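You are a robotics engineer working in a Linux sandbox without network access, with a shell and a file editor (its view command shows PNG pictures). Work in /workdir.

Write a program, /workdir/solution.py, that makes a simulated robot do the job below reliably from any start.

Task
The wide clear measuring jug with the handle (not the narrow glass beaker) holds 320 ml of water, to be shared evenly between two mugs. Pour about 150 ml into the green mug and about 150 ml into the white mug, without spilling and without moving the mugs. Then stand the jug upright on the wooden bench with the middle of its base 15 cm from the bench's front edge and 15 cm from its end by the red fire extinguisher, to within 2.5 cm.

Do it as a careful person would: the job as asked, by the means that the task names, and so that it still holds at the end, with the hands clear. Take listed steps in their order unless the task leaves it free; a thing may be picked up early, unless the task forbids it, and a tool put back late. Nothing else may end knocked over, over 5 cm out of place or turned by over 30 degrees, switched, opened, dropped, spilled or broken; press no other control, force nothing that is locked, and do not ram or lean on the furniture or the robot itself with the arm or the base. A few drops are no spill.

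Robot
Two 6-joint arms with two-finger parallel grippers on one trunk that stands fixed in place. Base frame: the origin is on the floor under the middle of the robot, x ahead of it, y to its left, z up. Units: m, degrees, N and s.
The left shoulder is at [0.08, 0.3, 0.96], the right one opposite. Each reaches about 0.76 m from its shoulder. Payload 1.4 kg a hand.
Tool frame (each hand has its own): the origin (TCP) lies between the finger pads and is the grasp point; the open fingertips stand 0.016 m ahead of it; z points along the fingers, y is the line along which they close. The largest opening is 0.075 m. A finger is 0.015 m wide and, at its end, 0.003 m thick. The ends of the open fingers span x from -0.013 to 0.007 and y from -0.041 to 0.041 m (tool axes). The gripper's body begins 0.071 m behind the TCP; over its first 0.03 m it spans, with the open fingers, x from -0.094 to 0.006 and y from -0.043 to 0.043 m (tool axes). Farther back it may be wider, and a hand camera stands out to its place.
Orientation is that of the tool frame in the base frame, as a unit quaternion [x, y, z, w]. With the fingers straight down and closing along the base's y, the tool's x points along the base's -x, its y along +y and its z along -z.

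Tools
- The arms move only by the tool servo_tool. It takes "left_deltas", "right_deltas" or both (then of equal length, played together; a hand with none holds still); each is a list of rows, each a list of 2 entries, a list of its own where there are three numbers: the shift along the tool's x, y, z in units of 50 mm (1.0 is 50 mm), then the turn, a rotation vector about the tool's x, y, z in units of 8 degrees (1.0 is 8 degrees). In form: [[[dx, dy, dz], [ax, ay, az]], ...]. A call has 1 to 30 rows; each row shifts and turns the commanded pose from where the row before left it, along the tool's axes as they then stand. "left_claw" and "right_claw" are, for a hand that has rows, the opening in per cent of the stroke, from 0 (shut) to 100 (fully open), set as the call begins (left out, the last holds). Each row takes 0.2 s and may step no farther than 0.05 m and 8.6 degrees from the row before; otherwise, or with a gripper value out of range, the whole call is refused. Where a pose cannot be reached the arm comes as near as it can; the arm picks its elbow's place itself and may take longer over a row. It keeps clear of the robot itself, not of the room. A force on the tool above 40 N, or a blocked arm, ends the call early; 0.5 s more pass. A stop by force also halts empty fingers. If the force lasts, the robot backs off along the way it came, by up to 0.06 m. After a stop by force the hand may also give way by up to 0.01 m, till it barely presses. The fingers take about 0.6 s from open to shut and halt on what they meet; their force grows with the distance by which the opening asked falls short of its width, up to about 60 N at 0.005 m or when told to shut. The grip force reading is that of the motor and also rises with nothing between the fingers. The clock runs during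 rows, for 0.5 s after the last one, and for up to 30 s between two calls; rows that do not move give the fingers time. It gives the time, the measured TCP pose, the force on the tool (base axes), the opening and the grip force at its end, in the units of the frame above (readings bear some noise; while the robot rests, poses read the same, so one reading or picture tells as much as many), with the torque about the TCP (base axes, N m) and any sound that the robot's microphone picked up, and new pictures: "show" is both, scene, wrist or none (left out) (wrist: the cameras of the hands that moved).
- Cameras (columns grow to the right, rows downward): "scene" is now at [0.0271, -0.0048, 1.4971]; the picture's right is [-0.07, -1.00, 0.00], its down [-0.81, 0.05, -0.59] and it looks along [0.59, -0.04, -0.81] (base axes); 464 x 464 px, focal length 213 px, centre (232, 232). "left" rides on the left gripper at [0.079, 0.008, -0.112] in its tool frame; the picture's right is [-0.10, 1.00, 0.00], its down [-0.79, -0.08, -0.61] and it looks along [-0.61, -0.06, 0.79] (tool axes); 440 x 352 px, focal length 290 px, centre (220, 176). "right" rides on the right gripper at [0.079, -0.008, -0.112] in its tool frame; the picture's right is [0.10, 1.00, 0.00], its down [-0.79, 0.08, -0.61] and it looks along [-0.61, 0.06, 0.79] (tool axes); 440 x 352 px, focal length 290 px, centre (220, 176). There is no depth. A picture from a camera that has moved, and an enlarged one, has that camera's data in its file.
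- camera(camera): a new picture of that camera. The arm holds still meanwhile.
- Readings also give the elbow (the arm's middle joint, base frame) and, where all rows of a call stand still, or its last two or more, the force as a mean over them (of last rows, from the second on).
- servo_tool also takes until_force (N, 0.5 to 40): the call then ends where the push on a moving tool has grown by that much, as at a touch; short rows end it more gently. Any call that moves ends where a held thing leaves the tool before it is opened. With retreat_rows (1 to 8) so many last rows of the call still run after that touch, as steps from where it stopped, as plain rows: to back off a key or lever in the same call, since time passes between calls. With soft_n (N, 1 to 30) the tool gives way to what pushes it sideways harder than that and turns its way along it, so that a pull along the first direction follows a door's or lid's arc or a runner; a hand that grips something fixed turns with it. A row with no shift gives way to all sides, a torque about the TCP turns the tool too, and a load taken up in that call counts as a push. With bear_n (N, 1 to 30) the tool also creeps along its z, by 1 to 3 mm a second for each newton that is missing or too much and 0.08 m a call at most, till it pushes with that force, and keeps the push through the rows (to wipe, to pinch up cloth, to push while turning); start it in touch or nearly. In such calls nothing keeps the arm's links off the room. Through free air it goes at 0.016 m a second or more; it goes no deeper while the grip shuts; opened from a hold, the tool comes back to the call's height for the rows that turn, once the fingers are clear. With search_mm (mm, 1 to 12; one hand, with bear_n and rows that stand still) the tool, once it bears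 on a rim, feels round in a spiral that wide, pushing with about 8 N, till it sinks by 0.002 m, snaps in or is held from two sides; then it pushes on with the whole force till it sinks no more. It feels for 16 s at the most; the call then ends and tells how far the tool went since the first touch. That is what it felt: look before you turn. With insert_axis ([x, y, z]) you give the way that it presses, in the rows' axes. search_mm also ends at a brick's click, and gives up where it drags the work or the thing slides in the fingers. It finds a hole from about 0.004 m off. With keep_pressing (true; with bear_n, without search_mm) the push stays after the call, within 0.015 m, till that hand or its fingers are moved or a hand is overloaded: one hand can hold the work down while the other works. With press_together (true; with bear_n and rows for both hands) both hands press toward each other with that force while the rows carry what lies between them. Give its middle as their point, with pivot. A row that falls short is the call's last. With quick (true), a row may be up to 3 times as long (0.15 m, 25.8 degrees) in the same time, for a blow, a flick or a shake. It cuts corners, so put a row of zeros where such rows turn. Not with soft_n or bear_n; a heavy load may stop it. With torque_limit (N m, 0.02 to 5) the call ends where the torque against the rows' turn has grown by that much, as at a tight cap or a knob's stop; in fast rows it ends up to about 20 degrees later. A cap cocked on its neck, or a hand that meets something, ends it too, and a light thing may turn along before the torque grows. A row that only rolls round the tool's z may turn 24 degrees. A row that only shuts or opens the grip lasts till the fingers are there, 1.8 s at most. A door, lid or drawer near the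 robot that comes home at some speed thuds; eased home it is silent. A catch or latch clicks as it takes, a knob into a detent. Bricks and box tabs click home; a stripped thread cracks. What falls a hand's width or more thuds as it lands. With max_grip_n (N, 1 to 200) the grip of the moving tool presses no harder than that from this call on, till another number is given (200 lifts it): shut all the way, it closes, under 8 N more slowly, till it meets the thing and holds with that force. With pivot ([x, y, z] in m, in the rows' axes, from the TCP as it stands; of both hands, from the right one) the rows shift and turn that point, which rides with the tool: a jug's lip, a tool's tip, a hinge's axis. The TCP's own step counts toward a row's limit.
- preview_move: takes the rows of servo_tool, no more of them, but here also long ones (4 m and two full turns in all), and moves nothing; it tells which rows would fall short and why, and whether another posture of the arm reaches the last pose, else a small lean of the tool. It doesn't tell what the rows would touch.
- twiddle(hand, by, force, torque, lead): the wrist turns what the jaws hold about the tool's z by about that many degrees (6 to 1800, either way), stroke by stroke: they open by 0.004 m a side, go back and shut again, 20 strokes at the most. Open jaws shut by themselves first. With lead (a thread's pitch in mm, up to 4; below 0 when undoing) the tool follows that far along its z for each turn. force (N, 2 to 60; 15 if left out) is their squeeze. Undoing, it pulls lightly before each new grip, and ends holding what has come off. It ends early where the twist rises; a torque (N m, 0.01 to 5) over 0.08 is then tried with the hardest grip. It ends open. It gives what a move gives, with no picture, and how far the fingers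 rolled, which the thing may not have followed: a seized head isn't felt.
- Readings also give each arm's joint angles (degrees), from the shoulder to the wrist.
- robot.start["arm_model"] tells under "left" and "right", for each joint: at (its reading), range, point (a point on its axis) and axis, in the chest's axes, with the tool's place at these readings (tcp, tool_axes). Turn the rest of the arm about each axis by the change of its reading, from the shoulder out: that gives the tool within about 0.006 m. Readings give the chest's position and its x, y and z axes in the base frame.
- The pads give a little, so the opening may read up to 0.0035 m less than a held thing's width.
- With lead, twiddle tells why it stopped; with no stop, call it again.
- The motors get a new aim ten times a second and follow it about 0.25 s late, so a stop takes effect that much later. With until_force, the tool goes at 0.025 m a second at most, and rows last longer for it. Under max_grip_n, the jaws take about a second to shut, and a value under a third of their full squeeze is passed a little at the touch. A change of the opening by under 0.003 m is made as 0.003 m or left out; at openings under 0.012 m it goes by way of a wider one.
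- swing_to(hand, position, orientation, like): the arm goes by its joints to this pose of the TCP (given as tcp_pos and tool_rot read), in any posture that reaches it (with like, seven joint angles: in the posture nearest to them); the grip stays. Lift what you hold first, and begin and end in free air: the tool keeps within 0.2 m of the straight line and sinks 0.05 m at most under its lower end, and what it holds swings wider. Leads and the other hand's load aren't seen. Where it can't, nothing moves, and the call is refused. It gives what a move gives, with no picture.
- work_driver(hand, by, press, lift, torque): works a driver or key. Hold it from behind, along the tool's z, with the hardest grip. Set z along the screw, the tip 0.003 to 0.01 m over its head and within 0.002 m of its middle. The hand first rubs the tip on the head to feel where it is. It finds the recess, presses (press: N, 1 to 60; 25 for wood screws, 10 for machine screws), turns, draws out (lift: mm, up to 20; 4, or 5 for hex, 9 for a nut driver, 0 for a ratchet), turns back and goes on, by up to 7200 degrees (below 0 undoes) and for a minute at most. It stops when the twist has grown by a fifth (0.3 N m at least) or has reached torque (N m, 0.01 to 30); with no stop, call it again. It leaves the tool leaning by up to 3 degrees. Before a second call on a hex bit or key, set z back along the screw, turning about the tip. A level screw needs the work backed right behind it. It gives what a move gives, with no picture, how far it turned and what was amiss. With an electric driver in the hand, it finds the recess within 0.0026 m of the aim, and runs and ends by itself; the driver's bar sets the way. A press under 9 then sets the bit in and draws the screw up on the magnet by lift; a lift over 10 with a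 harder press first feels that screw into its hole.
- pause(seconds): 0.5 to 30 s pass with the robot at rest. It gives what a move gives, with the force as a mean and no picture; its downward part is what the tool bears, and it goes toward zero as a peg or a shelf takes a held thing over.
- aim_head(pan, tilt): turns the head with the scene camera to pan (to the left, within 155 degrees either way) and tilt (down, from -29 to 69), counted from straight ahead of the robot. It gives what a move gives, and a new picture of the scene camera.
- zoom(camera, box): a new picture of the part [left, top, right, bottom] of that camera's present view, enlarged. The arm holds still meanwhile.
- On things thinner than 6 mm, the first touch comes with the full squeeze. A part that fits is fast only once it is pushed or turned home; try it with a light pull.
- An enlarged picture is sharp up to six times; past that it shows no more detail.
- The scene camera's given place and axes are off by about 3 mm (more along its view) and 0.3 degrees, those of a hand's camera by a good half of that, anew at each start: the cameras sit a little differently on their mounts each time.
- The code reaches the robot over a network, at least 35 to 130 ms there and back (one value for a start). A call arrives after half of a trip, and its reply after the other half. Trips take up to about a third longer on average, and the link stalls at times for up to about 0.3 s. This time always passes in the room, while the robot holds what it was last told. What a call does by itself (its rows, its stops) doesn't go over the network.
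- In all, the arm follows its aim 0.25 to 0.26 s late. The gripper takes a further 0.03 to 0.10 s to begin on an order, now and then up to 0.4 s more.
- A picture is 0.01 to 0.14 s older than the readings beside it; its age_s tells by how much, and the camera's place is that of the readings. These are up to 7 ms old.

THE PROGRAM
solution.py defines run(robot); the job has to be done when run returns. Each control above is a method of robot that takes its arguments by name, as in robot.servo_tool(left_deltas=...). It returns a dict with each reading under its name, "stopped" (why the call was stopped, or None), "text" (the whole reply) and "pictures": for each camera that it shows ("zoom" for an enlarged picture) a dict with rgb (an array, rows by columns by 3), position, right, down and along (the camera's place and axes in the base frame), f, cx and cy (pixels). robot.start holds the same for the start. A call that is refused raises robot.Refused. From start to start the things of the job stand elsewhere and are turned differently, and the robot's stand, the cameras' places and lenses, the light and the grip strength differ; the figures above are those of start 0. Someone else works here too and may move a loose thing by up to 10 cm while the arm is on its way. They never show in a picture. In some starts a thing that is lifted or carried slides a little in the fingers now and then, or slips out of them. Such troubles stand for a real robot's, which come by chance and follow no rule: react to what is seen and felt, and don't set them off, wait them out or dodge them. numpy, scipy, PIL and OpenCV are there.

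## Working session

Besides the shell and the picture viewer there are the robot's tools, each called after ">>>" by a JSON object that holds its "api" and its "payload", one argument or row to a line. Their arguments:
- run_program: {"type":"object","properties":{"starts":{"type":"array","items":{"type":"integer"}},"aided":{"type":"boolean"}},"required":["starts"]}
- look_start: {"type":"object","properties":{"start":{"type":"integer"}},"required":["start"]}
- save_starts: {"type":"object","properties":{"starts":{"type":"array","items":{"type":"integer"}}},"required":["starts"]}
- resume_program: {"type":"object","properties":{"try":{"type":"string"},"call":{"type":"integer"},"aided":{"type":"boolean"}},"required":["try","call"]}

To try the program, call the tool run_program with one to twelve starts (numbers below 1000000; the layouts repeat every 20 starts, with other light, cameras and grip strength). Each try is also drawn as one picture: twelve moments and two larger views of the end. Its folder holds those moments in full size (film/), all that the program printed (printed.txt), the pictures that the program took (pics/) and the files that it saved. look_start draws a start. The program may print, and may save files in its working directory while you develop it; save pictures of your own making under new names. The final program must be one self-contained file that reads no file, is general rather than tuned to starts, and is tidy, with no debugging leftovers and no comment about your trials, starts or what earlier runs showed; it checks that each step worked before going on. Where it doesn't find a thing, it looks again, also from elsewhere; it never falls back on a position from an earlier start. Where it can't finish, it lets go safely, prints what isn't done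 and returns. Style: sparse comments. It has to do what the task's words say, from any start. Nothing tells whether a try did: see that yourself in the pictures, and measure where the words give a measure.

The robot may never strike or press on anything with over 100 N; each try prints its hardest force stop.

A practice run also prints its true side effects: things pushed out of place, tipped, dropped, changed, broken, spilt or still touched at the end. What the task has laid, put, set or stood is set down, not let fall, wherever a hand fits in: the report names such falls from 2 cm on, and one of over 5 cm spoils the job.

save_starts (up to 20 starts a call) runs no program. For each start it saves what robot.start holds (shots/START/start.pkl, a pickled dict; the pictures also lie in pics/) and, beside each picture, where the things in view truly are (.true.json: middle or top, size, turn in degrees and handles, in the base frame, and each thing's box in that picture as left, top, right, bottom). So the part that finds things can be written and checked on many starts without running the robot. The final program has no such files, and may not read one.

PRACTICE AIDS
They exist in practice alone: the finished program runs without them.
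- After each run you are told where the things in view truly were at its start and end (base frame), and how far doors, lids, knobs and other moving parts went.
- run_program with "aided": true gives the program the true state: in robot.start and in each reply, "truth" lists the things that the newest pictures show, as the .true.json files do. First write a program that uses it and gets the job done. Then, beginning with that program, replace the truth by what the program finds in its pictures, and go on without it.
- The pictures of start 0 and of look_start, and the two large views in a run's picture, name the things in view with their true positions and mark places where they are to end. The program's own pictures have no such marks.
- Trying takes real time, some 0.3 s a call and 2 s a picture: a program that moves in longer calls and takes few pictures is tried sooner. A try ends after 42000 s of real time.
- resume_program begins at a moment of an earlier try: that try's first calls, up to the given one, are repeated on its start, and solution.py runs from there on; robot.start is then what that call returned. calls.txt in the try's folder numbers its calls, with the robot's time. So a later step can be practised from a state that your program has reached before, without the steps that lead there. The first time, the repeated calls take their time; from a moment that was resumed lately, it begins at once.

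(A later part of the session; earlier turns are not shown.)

View /workdir/m.png

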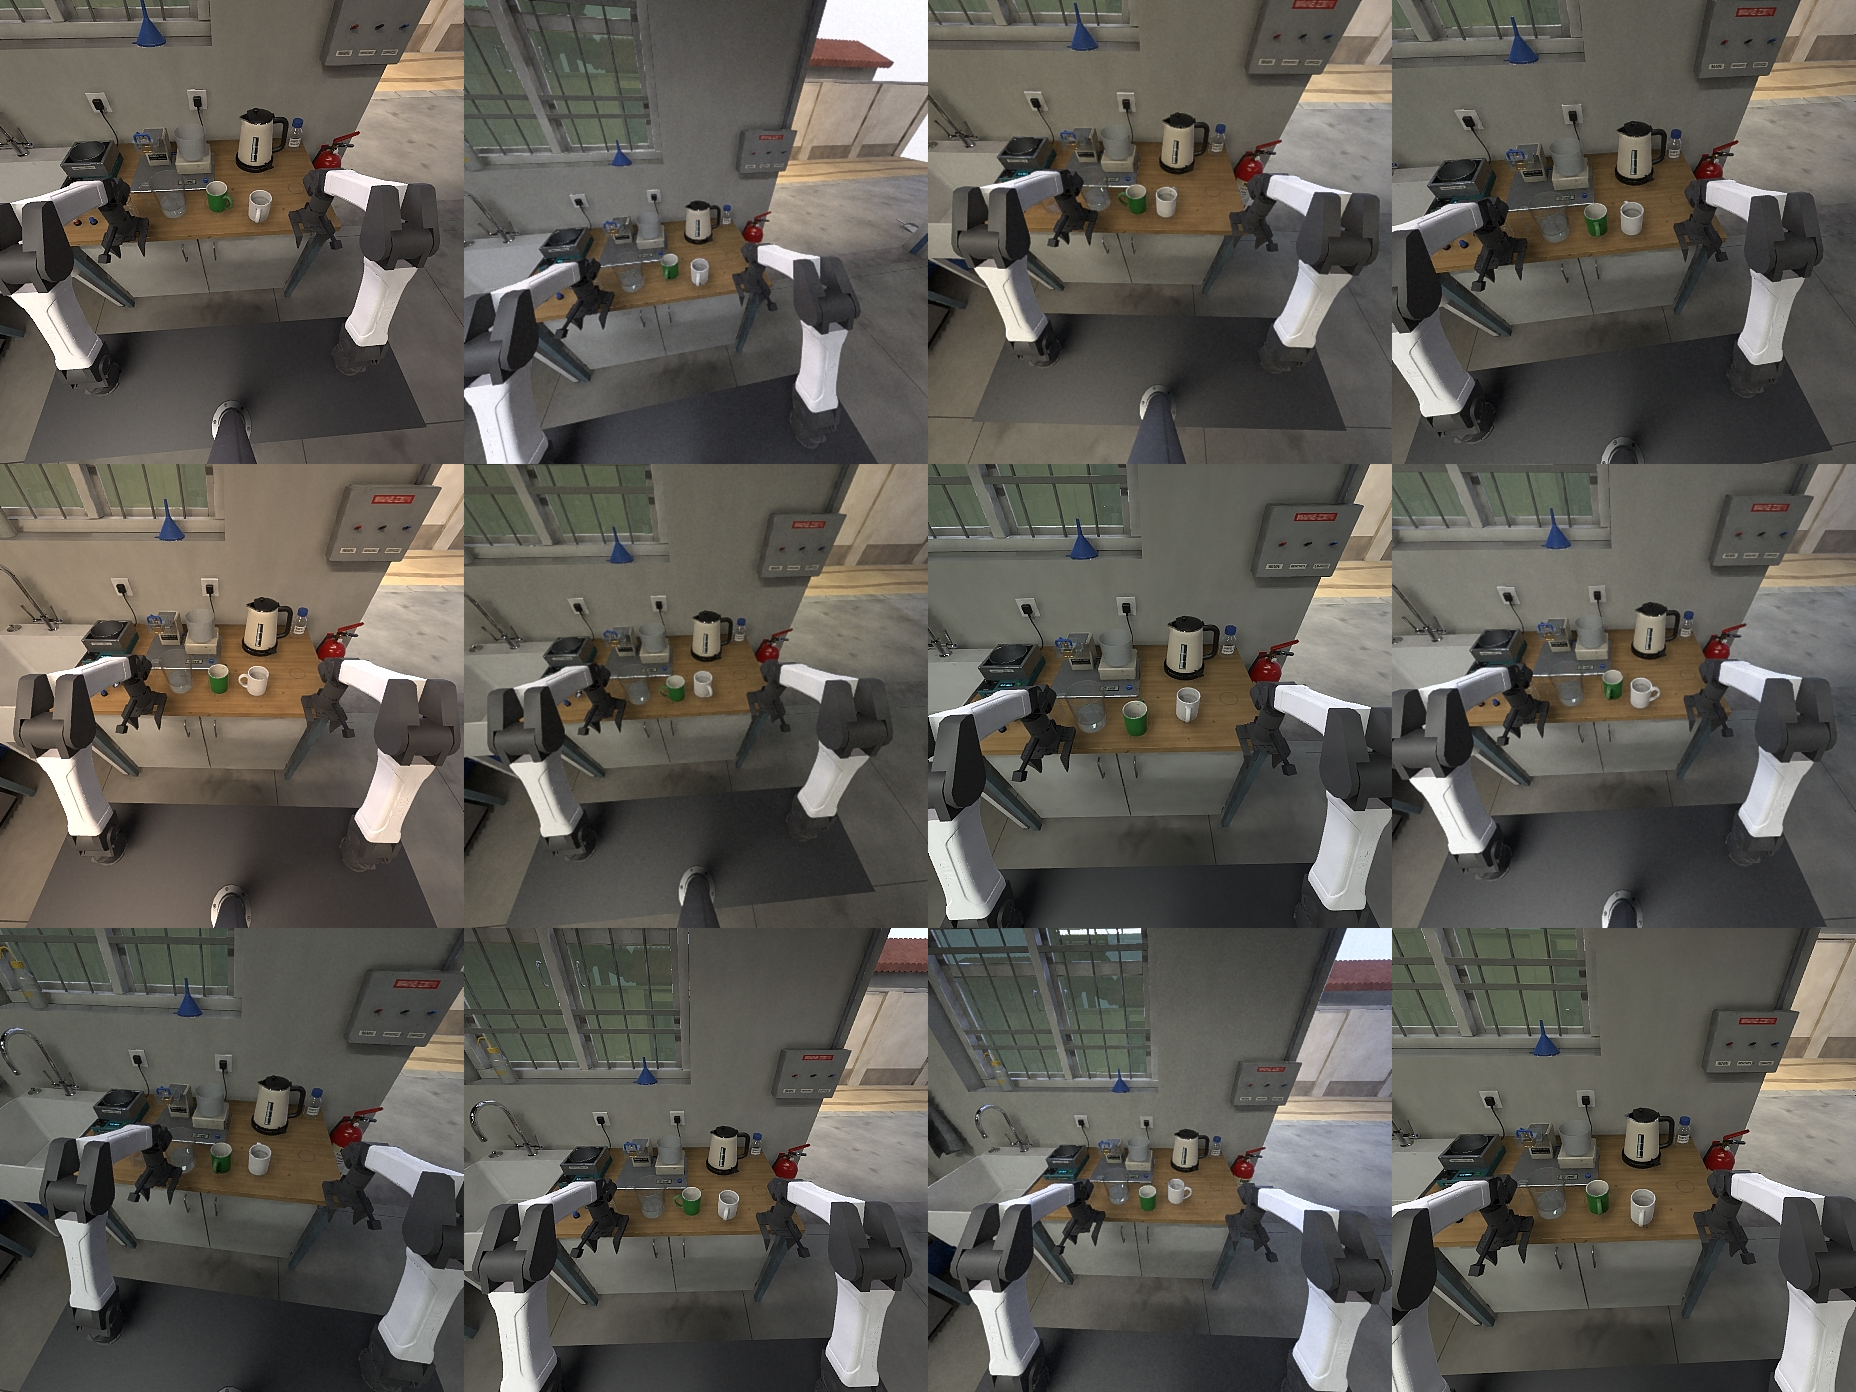

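```bash
cd /workdir; python3 -c "
import json,pickle
for i in range(20):
    t=json.load(open(f'shots/{i}/pics/000_scene.true.json'))['things']
    b=[o for o in t if o['name']=='wash bench'][0]
    j=[o for o in t if o['name']=='measuring jug'][0]
    m=[o for o in t if o['name']=='mug']
    print(i,'bench',b['top'],b['yaw'],'jug',j['centre'][:2],j['yaw'],j['size'],'mugs',[(o['centre'][:2],o['yaw']) for o in m])
"
cat > solution.py <<'E'
import numpy as np
from PIL import Image
def run(robot):
    r=robot.aim_head(pan=0,tilt=48)
    print(r['text'])
    p=r['pictures']['scene']
    def px(P):
        d=np.array(P)-p['position']
        return p['cx']+p['f']*d@p['right']/(d@p['along']),p['cy']+p['f']*d@p['down']/(d@p['along'])
    for P,h in (([0.6,0.2,0.93],40),([0.6,-0.05,0.9],40),([0.62,0.1,0.9],110),([0.6,-0.35,0.86],60)):
        u,v=px(P)
        z=robot.zoom(camera='scene',box=[int(u-h),int(v-h),int(u+h),int(v+h)])
        print({k:(v if k!='rgb' else v.shape) for k,v in z['pictures']['zoom'].items()})
    print(z.keys())
    print(robot.preview_move(left_deltas=[[[0,0,-2],[0,0,0]],[[0,0,0],[0,-6,0]],[[0,0,10],[0,0,0]]]))
    print([a for a in dir(robot) if not a.startswith('_')])
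E
```

```text
0 bench [0.79, 0.11, 0.86] -90.0 jug [0.61, 0.197] 90.0 [0.173, 0.12, 0.145] mugs [([0.605, -0.003], -131.0), ([0.541, -0.139], 165.0)]
1 bench [0.79, 0.11, 0.86] -90.0 jug [0.586, 0.199] 90.0 [0.173, 0.12, 0.145] mugs [([0.6, 0.016], 164.0), ([0.548, -0.116], 162.0)]
2 bench [0.79, 0.21, 0.86] -90.0 jug [0.615, 0.284] 90.0 [0.173, 0.12, 0.145] mugs [([0.59, 0.118], 90.0), ([0.592, -0.026], -31.0)]
3 bench [0.79, 0.11, 0.86] -90.0 jug [0.581, 0.18] 90.0 [0.173, 0.12, 0.145] mugs [([0.561, 0.015], -179.0), ([0.586, -0.106], 13.0)]
4 bench [0.79, 0.16, 0.86] -90.0 jug [0.617, 0.239] 90.0 [0.173, 0.12, 0.145] mugs [([0.624, 0.058], -21.0), ([0.6, -0.072], 90.0)]
5 bench [0.79, 0.16, 0.86] -90.0 jug [0.585, 0.232] 90.0 [0.173, 0.12, 0.145] mugs [([0.573, 0.063], 105.0), ([0.581, -0.08], -156.0)]
6 bench [0.79, 0.16, 0.86] -90.0 jug [0.589, 0.241] 90.0 [0.173, 0.12, 0.145] mugs [([0.577, 0.065], -16.0), ([0.604, -0.106], 174.0)]
7 bench [0.79, 0.11, 0.86] -90.0 jug [0.583, 0.197] 90.0 [0.173, 0.12, 0.145] mugs [([0.583, 0.017], 164.0), ([0.549, -0.113], -96.0)]
8 bench [0.79, 0.21, 0.86] -90.0 jug [0.583, 0.285] 90.0 [0.173, 0.12, 0.145] mugs [([0.575, 0.119], 169.0), ([0.62, -0.026], 6.0)]
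9 bench [0.79, 0.11, 0.86] -90.0 jug [0.59, 0.18] 90.0 [0.173, 0.12, 0.145] mugs [([0.59, 0.018], 90.0), ([0.551, -0.144], 163.0)]
10 bench [0.84, 0.16, 0.86] -90.0 jug [0.652, 0.246] 90.0 [0.173, 0.12, 0.145] mugs [([0.623, 0.078], -5.0), ([0.651, -0.072], -100.0)]
11 bench [0.79, 0.16, 0.86] -90.0 jug [0.601, 0.238] 90.0 [0.173, 0.12, 0.145] mugs [([0.588, 0.057], -172.0), ([0.539, -0.088], 170.0)]
12 bench [0.79, 0.16, 0.86] -90.0 jug [0.58, 0.235] 90.0 [0.173, 0.12, 0.145] mugs [([0.556, 0.04], 22.0), ([0.569, -0.101], 7.0)]
13 bench [0.79, 0.11, 0.86] -90.0 jug [0.589, 0.193] 90.0 [0.173, 0.12, 0.145] mugs [([0.544, 0.009], -176.0), ([0.598, -0.125], -158.0)]
14 bench [0.79, 0.16, 0.86] -90.0 jug [0.603, 0.257] 90.0 [0.173, 0.12, 0.145] mugs [([0.574, 0.085], -113.0), ([0.584, -0.078], -122.0)]
15 bench [0.79, 0.16, 0.86] -90.0 jug [0.593, 0.243] 90.0 [0.173, 0.12, 0.145] mugs [([0.59, 0.068], 90.0), ([0.594, -0.063], -94.0)]
16 bench [0.79, 0.21, 0.86] -90.0 jug [0.597, 0.29] 90.0 [0.173, 0.12, 0.145] mugs [([0.566, 0.119], 130.0), ([0.558, -0.04], 24.0)]
17 bench [0.79, 0.16, 0.86] -90.0 jug [0.614, 0.246] 90.0 [0.173, 0.12, 0.145] mugs [([0.606, 0.07], -77.0), ([0.566, -0.072], -77.0)]
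18 bench [0.79, 0.16, 0.86] -90.0 jug [0.603, 0.25] 90.0 [0.173, 0.12, 0.145] mugs [([0.581, 0.078], 170.0), ([0.569, -0.066], 167.0)]
19 bench [0.79, 0.21, 0.86] -90.0 jug [0.583, 0.269] 90.0 [0.173, 0.12, 0.145] mugs [([0.563, 0.115], -167.0), ([0.61, -0.022], -87.0)]
```

>>> {"api": "run_program", "payload": {
  "starts": [0],
  "aided": true
}}

```text
start 0: the program ran to its end; ended at 2 s after 6 calls; force stops 0; side effects: none; picture: runs/003_start0/film.png
truly, at the start (base frame, m): measuring jug middle [0.61, 0.197, 0.932], turned 90.0 degrees; mug middle [0.605, -0.003, 0.907], turned -131.0 degrees; mug middle [0.541, -0.139, 0.907], turned 165.0 degrees; wash bench top [0.79, 0.11, 0.86], turned -90.0 degrees; lab beaker middle [0.58, 0.35, 0.907], turned 90.0 degrees; spray nozzle middle [0.56, 0.48, 0.875], turned 90.0 degrees; spray nozzle middle [0.56, 0.54, 0.875], turned 90.0 degrees; kettle switch middle [0.803, -0.227, 0.898], turned to 0.0 degrees (shut 0.0, open 14.0); nozzle rig hood middle [0.789, 0.271, 1.051], turned to -0.0 degrees (shut 0.0, open 100.0)
truly, at the end (base frame, m): measuring jug middle [0.61, 0.197, 0.932], turned 90.0 degrees; mug middle [0.605, -0.003, 0.907], turned -131.0 degrees; mug middle [0.541, -0.139, 0.907], turned 165.0 degrees; wash bench top [0.79, 0.11, 0.86], turned -90.0 degrees; lab beaker middle [0.58, 0.35, 0.907], turned 90.0 degrees; spray nozzle middle [0.56, 0.48, 0.875], turned 90.0 degrees; kettle switch middle [0.803, -0.227, 0.898], turned to 0.0 degrees (shut 0.0, open 14.0); nozzle rig hood middle [0.789, 0.271, 1.051], turned to -0.0 degrees (shut 0.0, open 100.0)
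truly, parts that move: kettle switch turns from 0 (shut) to 14 (open) degrees: 0 at the start, 0 to 0 on the way, 0 at the end; nozzle rig hood turns from 0 (shut) to 100 (open) degrees: -0 at the start, -0 to -0 on the way, -0 at the end; nozzle rig pump button slides from 0 (shut) to 4 (open) mm: -0 at the start, -0 to -0 on the way, -0 at the end
36e-01, -6.000e-04, -6.687e-01]), 'along': array([ 6.687e-01,  5.000e-04, -7.436e-01]), 'f': 1236.4, 'cx': 162.4, 'cy': 261.0, 'age_s': 0.053, 'rgb': (464, 464, 3)}
{'position': array([0.0328, 0.    , 1.5048]), 'right': array([ 8.e-04, -1.e+00,  0.e+00]), 'down': array([-7.436e-01, -6.000e-04, -6.687e-01]), 'along': array([ 6.687e-01,  5.000e-04, -7.436e-01]), 'f': 449.6, 'cx': 286.8, 'cy': 251.0, 'age_s': 0.05, 'rgb': (464, 464, 3)}
{'position': array([0.0328, 0.    , 1.5048]), 'right': array([ 8.e-04, -1.e+00,  0.e+00]), 'down': array([-7.436e-01, -6.000e-04, -6.687e-01]), 'along': array([ 6.687e-01,  5.000e-04, -7.436e-01]), 'f': 824.3, 'cx': -104.4, 'cy': 224.3, 'age_s': 0.027, 'rgb': (464, 464, 3)}
dict_keys(['stopped', 'text', '3.87 times; it has an f, cx and cy of its own', 'truth', 'pictures'])
{'stopped': None, 'text': 'left hand would fall short: row 3 (row 3: the arm is stretched; short by 0.04 m and 0.0 degrees; no clear posture reaches the last pose from here)', 'left hand would fall short': 'row 3 (row 3: the arm is stretched; short by 0.04 m and 0.0 degrees; no clear posture reaches the last pose from here)', 'truth': [{'name': 'measuring jug', 'centre': [0.61, 0.197, 0.932], 'size': [0.173, 0.12, 0.145], 'yaw': 90.0, 'tilt': 0, 'foot_top_z': [0.86, 1.005], 'handles': [[0.61, 0.277, 0.94]]}, {'name': 'mug', 'centre': [0.605, -0.003, 0.907], 'size': [0.116, 0.078, 0.095], 'yaw': -131.0, 'tilt': 0, 'foot_top_z':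 [0.86, 0.955], 'handles': [[0.57, -0.043, 0.915]]}, {'name': 'mug', 'centre': [0.541, -0.139, 0.907], 'size': [0.116, 0.078, 0.095], 'yaw': 165.0, 'tilt': 0, 'foot_top_z': [0.86, 0.955], 'handles': [[0.489, -0.126, 0.915]]}, {'name': 'wash bench', 'top': [0.79, 0.11, 0.86], 'size': [1.06, 0.56], 'yaw': -90.0}, {'name': 'lab beaker', 'centre': [0.58, 0.35, 0.907], 'size': [0.075, 0.071, 0.095], 'yaw': 90.0, 'tilt': 0, 'foot_top_z': [0.86, 0.955]}, {'name': 'spray nozzle', 'centre': [0.56, 0.48, 0.875], 'size': [0.023, 0.023, 0.03], 'yaw': 90.0, 'tilt': 0, 'foot_top_z': [0.86, 0.89]}, {'name': 'kettle switch', 'centre': [0.803, -0.227, 0.898], 'handles': [[0.799, -0.23, 0.902]], 'moves': 'turns', 'axis': [0.5, -0.87, 0.0], 'pivot': [0.837, -0.208, 0.898], 'now': 0.0, 'shut_open': [0.0, 14.0]}, {'name': 'nozzle rig hood', 'centre': [0.789, 0.271, 1.051], 'handles': [[0.768, 0.27, 1.085]], 'moves': 'turns', 'axis': [0.0, 1.0, 0.0], 'pivot': [0.83, 0.11, 1.032], 'now': -0.0, 'shut_open': [0.0, 100.0]}], 'pictures': {}}
['Refused', 'start']
```

```bash
cd /workdir; ls -R runs/003_start0; cat runs/003_start0/calls.txt; cat > mont.py <<'E'
import sys
from PIL import Image
def mont(files,out='/workdir/m.png',cols=3,scale=1):
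    ims=[Image.open(f).convert('RGB') for f in files]
    ims=[i.resize((int(i.width*scale),int(i.height*scale)),Image.LANCZOS) for i in ims]
    w=max(i.width for i in ims);h=max(i.height for i in ims)
    cols=min(cols,len(ims))
    W=Image.new('RGB',(w*cols,h*((len(ims)+cols-1)//cols)))
    for k,i in enumerate(ims): W.paste(i,((k%cols)*w,(k//cols)*h))
    W.save(out)
if __name__=='__main__':
    mont(sys.argv[3:],cols=int(sys.argv[1]),scale=float(sys.argv[2]))
E
python3 mont.py 2 1.5 runs/003_start0/pics/*zoom*.png
```

```text
runs/003_start0:
calls.txt
film
film.png
pics
printed.txt
solution.py

runs/003_start0/film:
00_0s.png
01_0s.png
02_0s.png
03_1s.png
04_1s.png
05_1s.png
06_1s.png
07_1s.png
08_1s.png
09_2s.png
10_2s.png
11_2s.png

runs/003_start0/pics:
000_left.json
000_left.png
000_right.json
000_right.png
000_scene.json
000_scene.png
001_scene.json
001_scene.png
002_zoom.json
002_zoom.png
003_zoom.json
003_zoom.png
004_zoom.json
004_zoom.png
005_zoom.json
005_zoom.png
1 1.1 s aim_head
2 1.2 s zoom
3 1.3 s zoom
4 1.4 s zoom
5 1.5 s zoom
6 1.6 s preview_move
```

View /workdir/m.png

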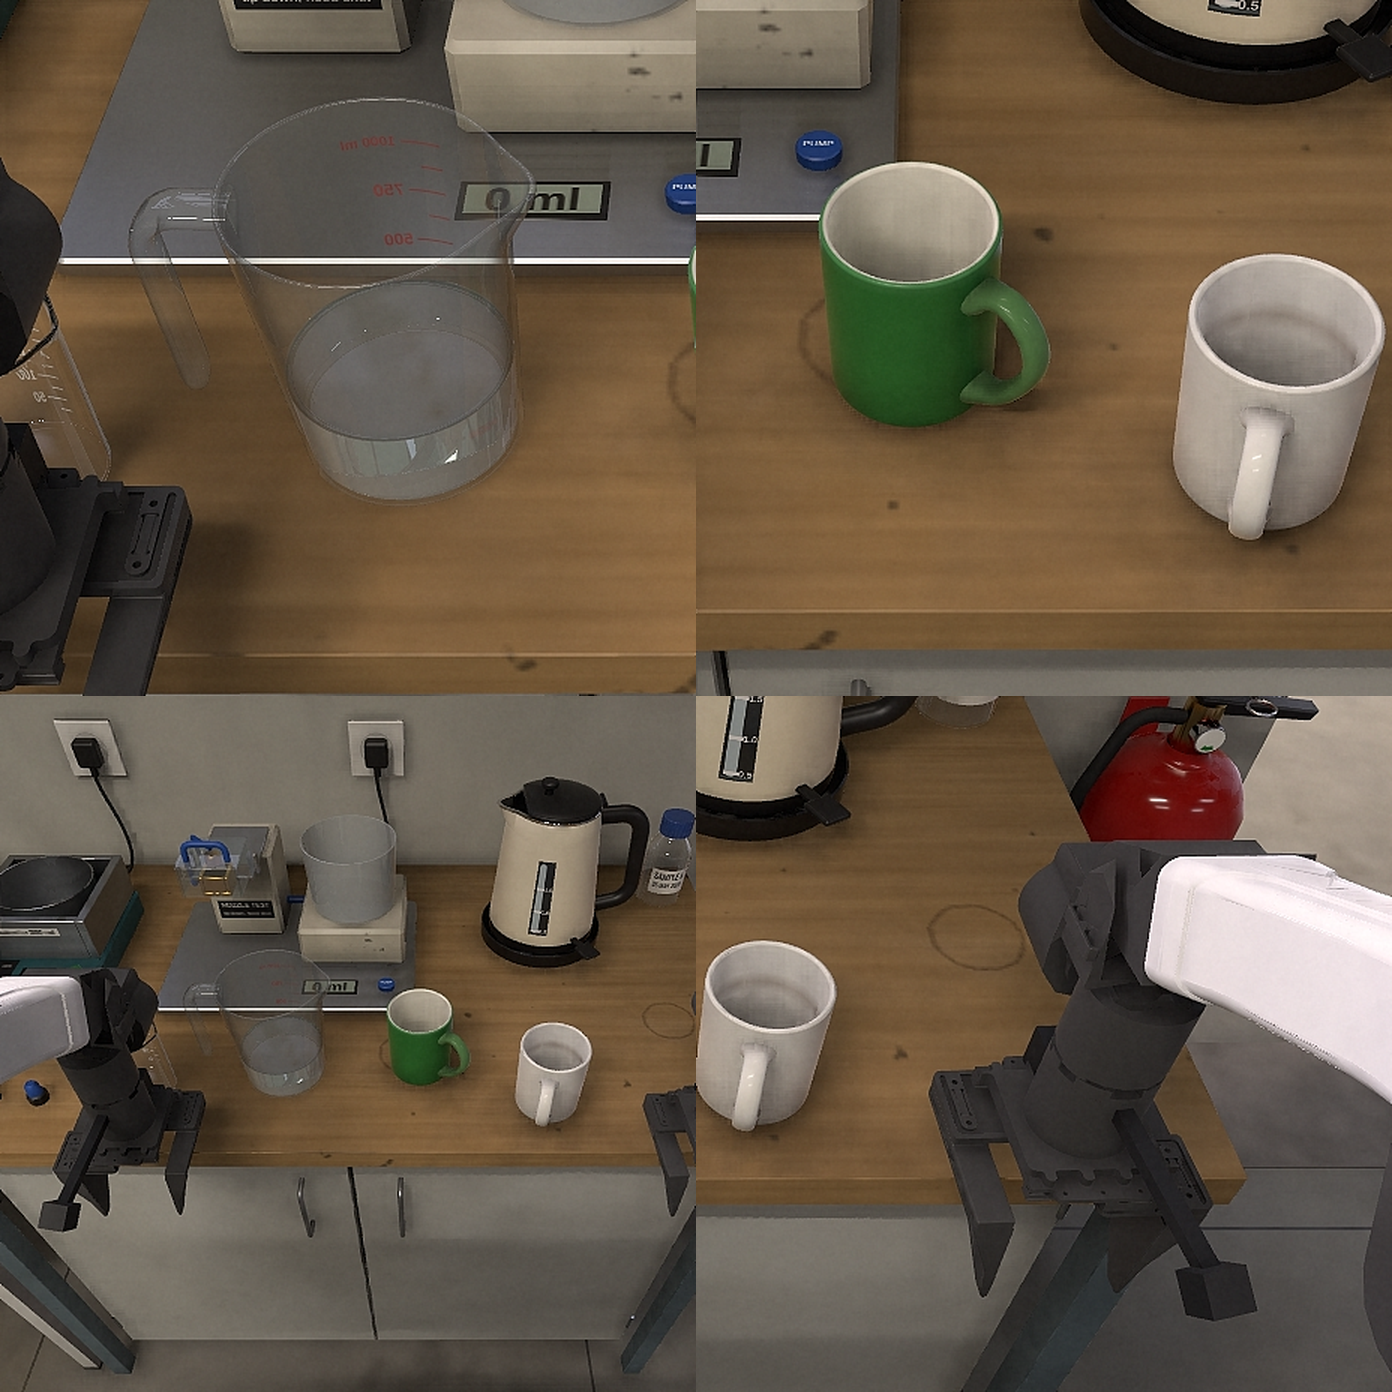

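```bash
cd /workdir; cat > kin.py <<'E'
import numpy as np,pickle
from scipy.spatial.transform import Rotation as Rot
from scipy.optimize import least_squares
S=pickle.load(open('/workdir/shots/0/start.pkl','rb'))
M=S['arm_model']
def fk(hand,q,M=M,links=False):
    m=M[hand];R=np.eye(3);t=np.zeros(3);pts=[]
    for i in range(7):
        a=np.array(m['axis'][i]);c=np.array(m['point'][i])
        pts.append(R@c+t+[0,0,.96])
        if not a.any(): continue
        Ri=Rot.from_rotvec(a/np.linalg.norm(a)*np.radians(q[i]-m['at'][i])).as_matrix()
        t=R@(c-Ri@c)+t;R=R@Ri
    T=Rot.from_matrix(np.array(m['tool_axes']).T).as_matrix()
    if links: return pts
    return R@np.array(m['tcp'])+t+[0,0,.96],R@T
def ik(hand,p,R,q0=None):
    m=M[hand];idx=[0,1,3,4,5,6];rg=np.array(m['range'])[idx]
    q0=np.array(m['at'] if q0 is None else q0,float)
    def full(x):
        q=np.zeros(7);q[idx]=x;return q
    def f(x):
        pp,RR=fk(hand,full(x));return np.r_[(pp-p)*1000,np.degrees(Rot.from_matrix(RR@R.T).as_rotvec())*3]
    s=least_squares(f,np.clip(q0[idx],rg[:,0]+.1,rg[:,1]-.1),bounds=(rg[:,0],rg[:,1]))
    return full(s.x),np.linalg.norm(s.fun)
def rot(ax,deg): return Rot.from_euler(ax,deg,degrees=True).as_matrix()
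def tool(az,pitch,roll=0):
    return rot('z',az)@rot('y',pitch+90)@rot('z',roll)
if __name__=='__main__':
    np.set_printoptions(precision=0,suppress=True)
    print(tool(0,90))
    for pitch in (10,20,30,40):
        print('pitch',pitch)
        Rg=tool(0,pitch)
        for h in ([.58,.26,.96],[.652,.326,.96],[.6,.37,.96],[.46,.3,1.0]):
            print(' grasp',h,*ik('left',np.array(h),Rg))
        for mug in ([.56,-.145],[.65,-.06],[.62,.1],[.54,.1]):
          for yaw in (0,-20):
            out=[]
            for tilt in (0,60,90):
                Rj=rot('z',yaw)@rot('x',tilt)
                lip=np.r_[mug,1.0 if tilt else 1.12]
                q,e=ik('left',lip+Rj@np.array([0,.1665,-.045]),Rj@Rg)
                out.append(f'{q[[0,1,3,4,5,6]]} {e:.0f}')
            print(' pour',mug,yaw,*out)
E
python3 kin.py
```

```text
[[-1.  0.  0.]
 [ 0.  1.  0.]
 [-0.  0. -1.]]
pitch 10
 grasp [0.58, 0.26, 0.96] [  6.  18.   0. 126. -45.  96.   1.] 3.5240970689492935e-13
 grasp [0.652, 0.326, 0.96] [ -3.  31.   0. 107. -38.  87.  -1.] 3.5745529926023314e-13
 grasp [0.6, 0.37, 0.96] [-10.  23.   0. 120. -43.  80.  -2.] 1.953199061197851e-13
 grasp [0.46, 0.3, 1.0] [ -0. -14.   0. 149. -35.  90.   0.] 1.5856263572260524e-13
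 pour [0.56, -0.145] 0 [ 39.  23.  90. -10. 128.   8.] 0 [ 48.  40.  61.  -3. 147. -53.] 0 [ 54.  68.  14.   5. 152. -93.] 10
 pour [0.56, -0.145] -20 [ 30.  29.  81. -10. 100.   2.] 0 [ 42.  36.  69. -10. 120. -57.] 0 [ 50.  48.  49.  -7. 130. -90.] 0
 pour [0.65, -0.06] 0 [ 24.  30.  80.  -9. 114.   4.] 0 [ 35.  44.  56.  -3. 133. -56.] 0 [ 42.  67.  14.   7. 140. -92.] 9
 pour [0.65, -0.06] -20 [17. 42. 61. -3. 87. -1.] 0 [ 28.  43.  57.  -6. 107. -59.] 0 [ 37.  50.  45.  -5. 117. -90.] 0
 pour [0.62, 0.1] 0 [  5.  15. 102. -16.  95.   1.] 0 [ 19.  19.  95. -18. 118. -58.] 0 [ 29.  27.  84. -20. 129. -90.] 0
 pour [0.62, 0.1] -20 [ -1.  29.  82. -10.  69.  -4.] 0 [ 12.  22.  91. -18.  90. -60.] 0 [ 23.  21.  91. -23. 103. -90.] 0
 pour [0.54, 0.1] 0 [  6.  -2. 121. -18.  96.   1.] 0 [ 23.   3. 114. -21. 122. -57.] 0 [ 35.  12. 104. -26. 135. -90.] 0
 pour [0.54, 0.1] -20 [ -1.  11. 106. -16.  69.  -4.] 0 [ 14.   6. 112. -22.  93. -60.] 0 [ 28.   6. 111. -27. 108. -90.] 0
pitch 20
 grasp [0.58, 0.26, 0.96] [  6.  16.   0. 118. -25.  96.   2.] 5.788462371626957e-12
 grasp [0.652, 0.326, 0.96] [ -3.  30.   0.  98. -18.  87.  -1.] 5.696638012897273e-14
 grasp [0.6, 0.37, 0.96] [-10.  21.   0. 112. -23.  81.  -3.] 2.9632113112137626e-12
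 grasp [0.46, 0.3, 1.0] [ -0. -14.   0. 140. -15.  90.   0.] 1.4833883746336625e-12
 pour [0.56, -0.145] 0 [ 38.  26.  77.  12. 125.  15.] 0 [ 49.  58.  23.  33. 154. -40.] 0 [ 54.  70.  14.  -3. 158. -99.] 29
 pour [0.56, -0.145] -20 [30. 34. 66. 11. 99.  3.] 0 [ 44.  44.  51.   8. 130. -53.] 0 [ 52.  65.  16.   9. 142. -90.] 0
 pour [0.65, -0.06] 0 [ 23.  34.  64.  13. 112.   8.] 0 [ 36.  63.  14.  29. 142. -49.] 0 [ 42.  69.  14.   1. 147. -96.] 27
 pour [0.65, -0.06] -20 [17. 52. 35. 23. 87. -1.] 0 [ 30.  52.  37.  12. 118. -56.] 0 [ 39.  67.  14.   9. 129. -90.] 1
 pour [0.62, 0.1] 0 [ 5. 17. 89.  3. 94.  2.] 0 [ 21.  24.  84.  -5. 128. -54.] 0 [ 31.  33.  74. -17. 141. -90.] 0
 pour [0.62, 0.1] -20 [-1. 33. 67. 12. 71. -7.] 0 [ 15.  25.  83.  -7. 102. -59.] 0 [ 26.  25.  86. -21. 116. -90.] 0
 pour [0.54, 0.1] 0 [  6.   0. 110.   1.  95.   2.] 0 [ 26.   7. 104.  -8. 132. -52.] 0 [ 37.  18.  96. -24. 147. -90.] 0
 pour [0.54, 0.1] -20 [-1. 14. 94.  4. 71. -7.] 0 [ 18.   8. 104. -12. 105. -59.] 0 [ 31.  10. 106. -26. 121. -90.] 0
pitch 30
 grasp [0.58, 0.26, 0.96] [  6.  18.   0. 107.  -5.  95.   3.] 2.3088771320888756e-13
 grasp [0.652, 0.326, 0.96] [-3. 33.  0. 86.  2. 87. -2.] 1.975962463086587e-13
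 grasp [0.6, 0.37, 0.96] [-10.  23.   0. 101.  -3.  82.  -5.] 1.6716813260162427e-13
 grasp [0.46, 0.3, 1.0] [ -0. -11.   0. 129.   2.  90.  -0.] 2.0895902566848928e-13
 pour [0.56, -0.145] 0 [ 36.  33.  57.  35. 121.  20.] 0 [ 49.  63.  14.  40. 158. -38.] 24 [  54.   72.   14.  -10.  163. -106.] 48
 pour [0.56, -0.145] -20 [29. 45. 39. 36. 98.  5.] 0 [ 45.  62.  14.  35. 138. -48.] 5 [ 53.  68.  14.   3. 149. -94.] 18
 pour [0.65, -0.06] 0 [ 22.  45.  37.  39. 109.  12.] 0 [ 36.  64.  14.  31. 147. -47.] 23 [  43.   71.   14.   -5.  153. -100.] 46
 pour [0.65, -0.06] -20 [17. 61. 14. 41. 87. -1.] 18 [ 32.  64.  14.  27. 126. -55.] 13 [ 40.  68.  14.   5. 137. -93.] 18
 pour [0.62, 0.1] 0 [ 4. 23. 73. 23. 94.  2.] 0 [ 23.  31.  68.  13. 137. -47.] 0 [ 32.  41.  62. -12. 152. -90.] 0
 pour [0.62, 0.1] -20 [  0.  43.  41.  37.  73. -10.] 0 [ 17.  29.  71.   5. 113. -57.] 0 [ 29.  30.  78. -19. 129. -90.] 0
 pour [0.54, 0.1] 0 [ 5.  5. 96. 19. 95.  3.] 0 [ 27.  14.  91.   9. 141. -45.] 0 [ 38.  24.  87. -22. 158. -90.] 0
 pour [0.54, 0.1] -20 [  0.  20.  78.  24.  73. -10.] 0 [ 21.  12.  95.  -1. 117. -56.] 0 [ 34.  15. 100. -25. 134. -90.] 0
pitch 40
 grasp [0.58, 0.26, 0.96] [ 5. 22.  0. 94. 14. 94.  3.] 8.083719397304131e-13
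 grasp [0.652, 0.326, 0.96] [-3. 39.  0. 69. 22. 88. -2.] 4.0503603587420194e-13
 grasp [0.6, 0.37, 0.96] [-9. 28.  0. 87. 16. 83. -6.] 1.1620356468355581e-13
 grasp [0.46, 0.3, 1.0] [ -0.  -6.   0. 117.  18.  90.  -0.] 2.934515575208968e-12
 pour [0.56, -0.145] 0 [ 35.  53.  14.  68. 116.  24.] 1 [ 49.  63.  14.  41. 162. -36.] 49 [  54.   72.   14.  -15.  168. -110.] 68
 pour [0.56, -0.145] -20 [29. 56. 14. 56. 97.  5.] 17 [ 45.  62.  14.  36. 144. -47.] 28 [  53.   70.   14.   -4.  155. -100.] 36
 pour [0.65, -0.06] 0 [ 21.  56.  14.  57. 106.  13.] 17 [ 36.  64.  14.  32. 152. -46.] 47 [  43.   72.   14.  -10.  158. -105.] 65
 pour [0.65, -0.06] -20 [17. 60. 14. 45. 88. -2.] 42 [ 33.  64.  14.  28. 132. -54.] 34 [ 41.  70.  14.  -0. 144. -96.] 36
 pour [0.62, 0.1] 0 [ 4. 34. 50. 46. 93.  3.] 0 [ 23.  44.  41.  39. 145. -38.] 0 [ 33.  51.  44.  -5. 163. -90.] 0
 pour [0.62, 0.1] -20 [  1.  56.  14.  58.  76. -12.] 15 [ 20.  37.  55.  20. 123. -53.] 0 [ 31.  37.  68. -15. 141. -90.] 0
 pour [0.54, 0.1] 0 [ 5. 13. 81. 37. 94.  3.] 0 [ 28.  23.  74.  31. 148. -33.] 0 [ 38.  31.  77. -18. 168. -90.] 0
 pour [0.54, 0.1] -20 [  1.  29.  58.  45.  76. -12.] 0 [ 23.  18.  83.  12. 127. -51.] 0 [ 36.  21.  92. -23. 146. -90.] 0
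```

```bash
cd /workdir; mkdir -p dev; cat > dev/lib0.py <<'E'
import numpy as np, json, pickle
from scipy.spatial.transform import Rotation as Rot
np.set_printoptions(precision=4,suppress=True,linewidth=160)
def rot(ax,deg): return Rot.from_euler(ax,deg,degrees=True).as_matrix()
def tool(az,pitch,roll=0): return rot('z',az)@rot('y',pitch+90)@rot('z',roll)
def rv(R): return np.degrees(Rot.from_matrix(R).as_rotvec())
class Bot:
    def __init__(s,robot):
        s.r=robot; s.last=dict(robot.start); s.log=[]; s.truth=robot.start.get('truth'); s.head=None
        if 'scene' in robot.start.get('pictures',{}): s.head=robot.start['pictures']['scene']
        if 'left_tcp_pos' not in s.last: s.call('pause',seconds=0.5)
    def call(s,name,**k):
        r=getattr(s.r,name)(**k)
        s.last.update(r)
        if r.get('truth') and r.get('pictures'): s.truth=r['truth']
        if 'scene' in r.get('pictures',{}): s.head=r['pictures']['scene']
        s.log.append((name,k,{a:b for a,b in s.last.items() if a not in('text','arm_model','pictures','truth')},r.get('pictures'),r.get('truth')))
        return r
    def save(s): pickle.dump(s.log,open('log.pkl','wb'))
    def pose(s,h): return np.array(s.last[h+'_tcp_pos']),Rot.from_quat(s.last[h+'_tool_rot']).as_matrix()
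    def thing(s,n): return [o for o in s.truth if o['name']==n]
    def move(s,h,p,R,v=0.15,w=30,pivot=(0,0,0),claw=None,fix=0,**k):
        p0,R0=s.pose(h); pv=np.array(pivot,float); p=np.array(p,float)
        a,b=p0+R0@pv,p+R@pv; r=Rot.from_matrix(R0.T@R).as_rotvec()
        n=int(np.ceil(1.6*max(np.linalg.norm(b-a)/v,np.linalg.norm(p-p0)/v,np.degrees(np.linalg.norm(r))/w)/0.2))+1
        u=(1-np.cos(np.pi*np.arange(n+1)/n))/2
        Rs=[R0@Rot.from_rotvec(r*t).as_matrix() for t in u]; Ps=[a+(b-a)*t-Q@pv for t,Q in zip(u,Rs)]
        rows=[[(Rs[i].T@(Ps[i+1]-Ps[i])/0.05).tolist(),(rv(Rs[i].T@Rs[i+1])/8).tolist()] for i in range(n)]
        for i in range(0,n,30):
            kw={h+'_deltas':rows[i:i+30]}
            if claw is not None: kw[h+'_claw']=claw
            o=s.call('servo_tool',**kw,**k)
            if o['stopped']: print('STOP',o['stopped']); return o
        for _ in range(fix): o=s.move(h,p,R,v,w)
        p1,R1=s.pose(h)
        print(h,'t',s.last['time'],'err mm',np.round((p1-p)*1000,1),'deg',np.round(rv(R1@R.T),1),'F',s.last[h+'_ft_force'],'w',s.last[h+'_width'])
        return o
    def grip(s,h,c,n=4,**k):
        o=s.call('servo_tool',**{h+'_deltas':[[[0,0,0],[0,0,0]]]*n,h+'_claw':c},**k)
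        print('grip',h,s.last[h+'_width'],s.last[h+'_grip_force'],o['stopped']); return o
    def cam(s,c): return s.call('camera',camera=c)['pictures'][c]
    def zoomat(s,P,h=39,cam='scene',view=None):
        p=view or s.head; d=np.array(P)-p['position']
        u,v=p['cx']+p['f']*d@p['right']/(d@p['along']),p['cy']+p['f']*d@p['down']/(d@p['along'])
        H,W=p['rgb'].shape[:2]; hv=h*H/W
        u=np.clip(u,h,W-h);v=np.clip(v,hv,H-hv)
        return s.call('zoom',camera=cam,box=[int(u-h),int(v-hv),int(u+h),int(v+hv)])['pictures']['zoom']
    def jug(s):
        j=s.thing('measuring jug'); print('   JUG',[{k:o[k] for k in('centre','yaw','tilt','handles','foot_top_z')} for o in j]); return j[0] if j else None
E
cat > dev/e1.py <<'E'
def run(robot):
    b=Bot(robot)
    b.call('aim_head',pan=0,tilt=48)
    j=b.jug(); H=np.array(j['handles'][0])
    b.move('left',[0.40,H[1],1.0],tool(0,15),v=0.2,w=35,fix=1)
    b.cam('left')
    b.move('right',[0.42,0.02,1.03],tool(40,35),v=0.2,w=35,fix=1)
    v=b.cam('right')
    b.zoomat([0.61,0.2,0.93],110,'right',v)
    b.move('right',[0.38,-0.2,1.03],tool(0,35),v=0.2,w=35,fix=1)
    b.zoomat([0.61,0.2,0.93],39)
    b.move('left',[H[0]-0.10,H[1],0.965],tool(0,12),fix=1)
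    b.cam('left')
    b.move('left',[H[0]-0.04,H[1],0.965],tool(0,12),fix=1,claw=40)
    b.cam('left')
    b.zoomat([0.61,0.2,0.93],39)
    b.save()
E
cat dev/lib0.py dev/e1.py > solution.py
```

```text
(no output)
```

>>> {"api": "run_program", "payload": {
  "starts": [0],
  "aided": true
}}

```text
start 0: the program ran to its end; ended at 22 s after 18 calls; force stops 0; side effects: none; picture: runs/004_start0/film.png
truly, at the start (base frame, m): measuring jug middle [0.61, 0.197, 0.932], turned 90.0 degrees; mug middle [0.605, -0.003, 0.907], turned -131.0 degrees; mug middle [0.541, -0.139, 0.907], turned 165.0 degrees; wash bench top [0.79, 0.11, 0.86], turned -90.0 degrees; lab beaker middle [0.58, 0.35, 0.907], turned 90.0 degrees; spray nozzle middle [0.56, 0.48, 0.875], turned 90.0 degrees; spray nozzle middle [0.56, 0.54, 0.875], turned 90.0 degrees; kettle switch middle [0.803, -0.227, 0.898], turned to 0.0 degrees (shut 0.0, open 14.0); nozzle rig hood middle [0.789, 0.271, 1.051], turned to -0.0 degrees (shut 0.0, open 100.0)
truly, at the end (base frame, m): measuring jug middle [0.61, 0.197, 0.932], turned 90.0 degrees; mug middle [0.605, -0.003, 0.907], turned -131.0 degrees; mug middle [0.541, -0.139, 0.907], turned 165.0 degrees; wash bench top [0.79, 0.11, 0.86], turned -90.0 degrees; lab beaker middle [0.58, 0.35, 0.907], turned 90.0 degrees; spray nozzle middle [0.56, 0.48, 0.875], turned 90.0 degrees; nozzle rig hood middle [0.789, 0.271, 1.051], turned to -0.0 degrees (shut 0.0, open 100.0); spray nozzle middle [0.56, 0.54, 0.875], turned 90.0 degrees; nozzle rig pump button middle [0.755, 0.06, 0.877], slid to -0.0 (shut 0.0, open 0.004); nozzle rig middle [0.84, 0.2, 0.949], turned -90.0 degrees; spray nozzle middle [0.56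, 0.6, 0.875], turned 90.0 degrees; ultrasonic bath middle [0.84, 0.55, 0.915], turned -90.0 degrees; kettle switch middle [0.803, -0.227, 0.898], turned to 0.0 degrees (shut 0.0, open 14.0)
truly, parts that move: kettle switch turns from 0 (shut) to 14 (open) degrees: 0 at the start, 0 to 0 on the way, 0 at the end; nozzle rig hood turns from 0 (shut) to 100 (open) degrees: -0 at the start, -0 to -0 on the way, -0 at the end; ultrasonic bath start button slides from 0 (shut) to 4 (open) mm: -0 at the start, -0 to -0 on the way, -0 at the end; nozzle rig pump button slides from 0 (shut) to 4 (open) mm: -0 at the start, -0 to -0 on the way, -0 at the end; ultrasonic bath timer dial turns from 0 (shut) to 90 (open) degrees: 0 at the start, 0 to 0 on the way, 0 at the end
   JUG [{'centre': [0.61, 0.197, 0.932], 'yaw': 90.0, 'tilt': 0, 'handles': [[0.61, 0.277, 0.94]], 'foot_top_z': [0.86, 1.005]}]
left t 6.6 err mm [ 0.5 -0.1  1. ] deg [ 0.1 -0.1 -0.1] F [2.3, 0.2, 0.4] w 0.0749
left t 6.6 err mm [ 0.5 -0.1  1. ] deg [ 0.1 -0.1 -0.1] F [2.3, 0.2, 0.4] w 0.0749
right t 11.6 err mm [0.7 0.1 1.5] deg [ 0.3 -0.3 -0.1] F [-2.8, -2.1, -3.7] w 0.0749
right t 11.6 err mm [0.7 0.1 1.5] deg [ 0.3 -0.3 -0.1] F [-2.8, -2.1, -3.7] w 0.0749
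right t 15.6 err mm [ 0.2 -0.3 -0.7] deg [-0.3  0.1 -0.2] F [2.5, 1.7, 1.0] w 0.0749
right t 15.6 err mm [ 0.2 -0.3 -0.7] deg [-0.3  0.1 -0.2] F [2.5, 1.7, 1.0] w 0.0749
left t 18.9 err mm [ 0.  -0.3 -0.1] deg [-0.1 -0.2 -0.1] F [-3.0, -1.0, 0.4] w 0.0749
left t 18.9 err mm [ 0.  -0.3 -0.1] deg [-0.1 -0.2 -0.1] F [-3.0, -1.0, 0.4] w 0.0749
left t 21.6 err mm [0.3 0.1 0. ] deg [ 0.3  0.3 -0. ] F [-3.0, -0.3, 0.8] w 0.03
left t 21.6 err mm [0.3 0.1 0. ] deg [ 0.3  0.3 -0. ] F [-3.0, -0.3, 0.8] w 0.03
```

```bash
cd /workdir; ls runs/004_start0 runs/004_start0/pics; python3 mont.py 3 1.3 $(ls runs/004_start0/pics/*.png | tail -7 | head -7) runs/004_start0/film/11*
```

```text
runs/004_start0:
calls.txt
film
film.png
log.pkl
pics
printed.txt
solution.py

runs/004_start0/pics:
000_left.json
000_left.png
000_right.json
000_right.png
000_scene.json
000_scene.png
001_scene.json
001_scene.png
005_left.json
005_left.png
009_right.json
009_right.png
010_zoom.json
010_zoom.png
013_zoom.json
013_zoom.png
017_left.json
017_left.png
020_left.json
020_left.png
021_zoom.json
021_zoom.png
```

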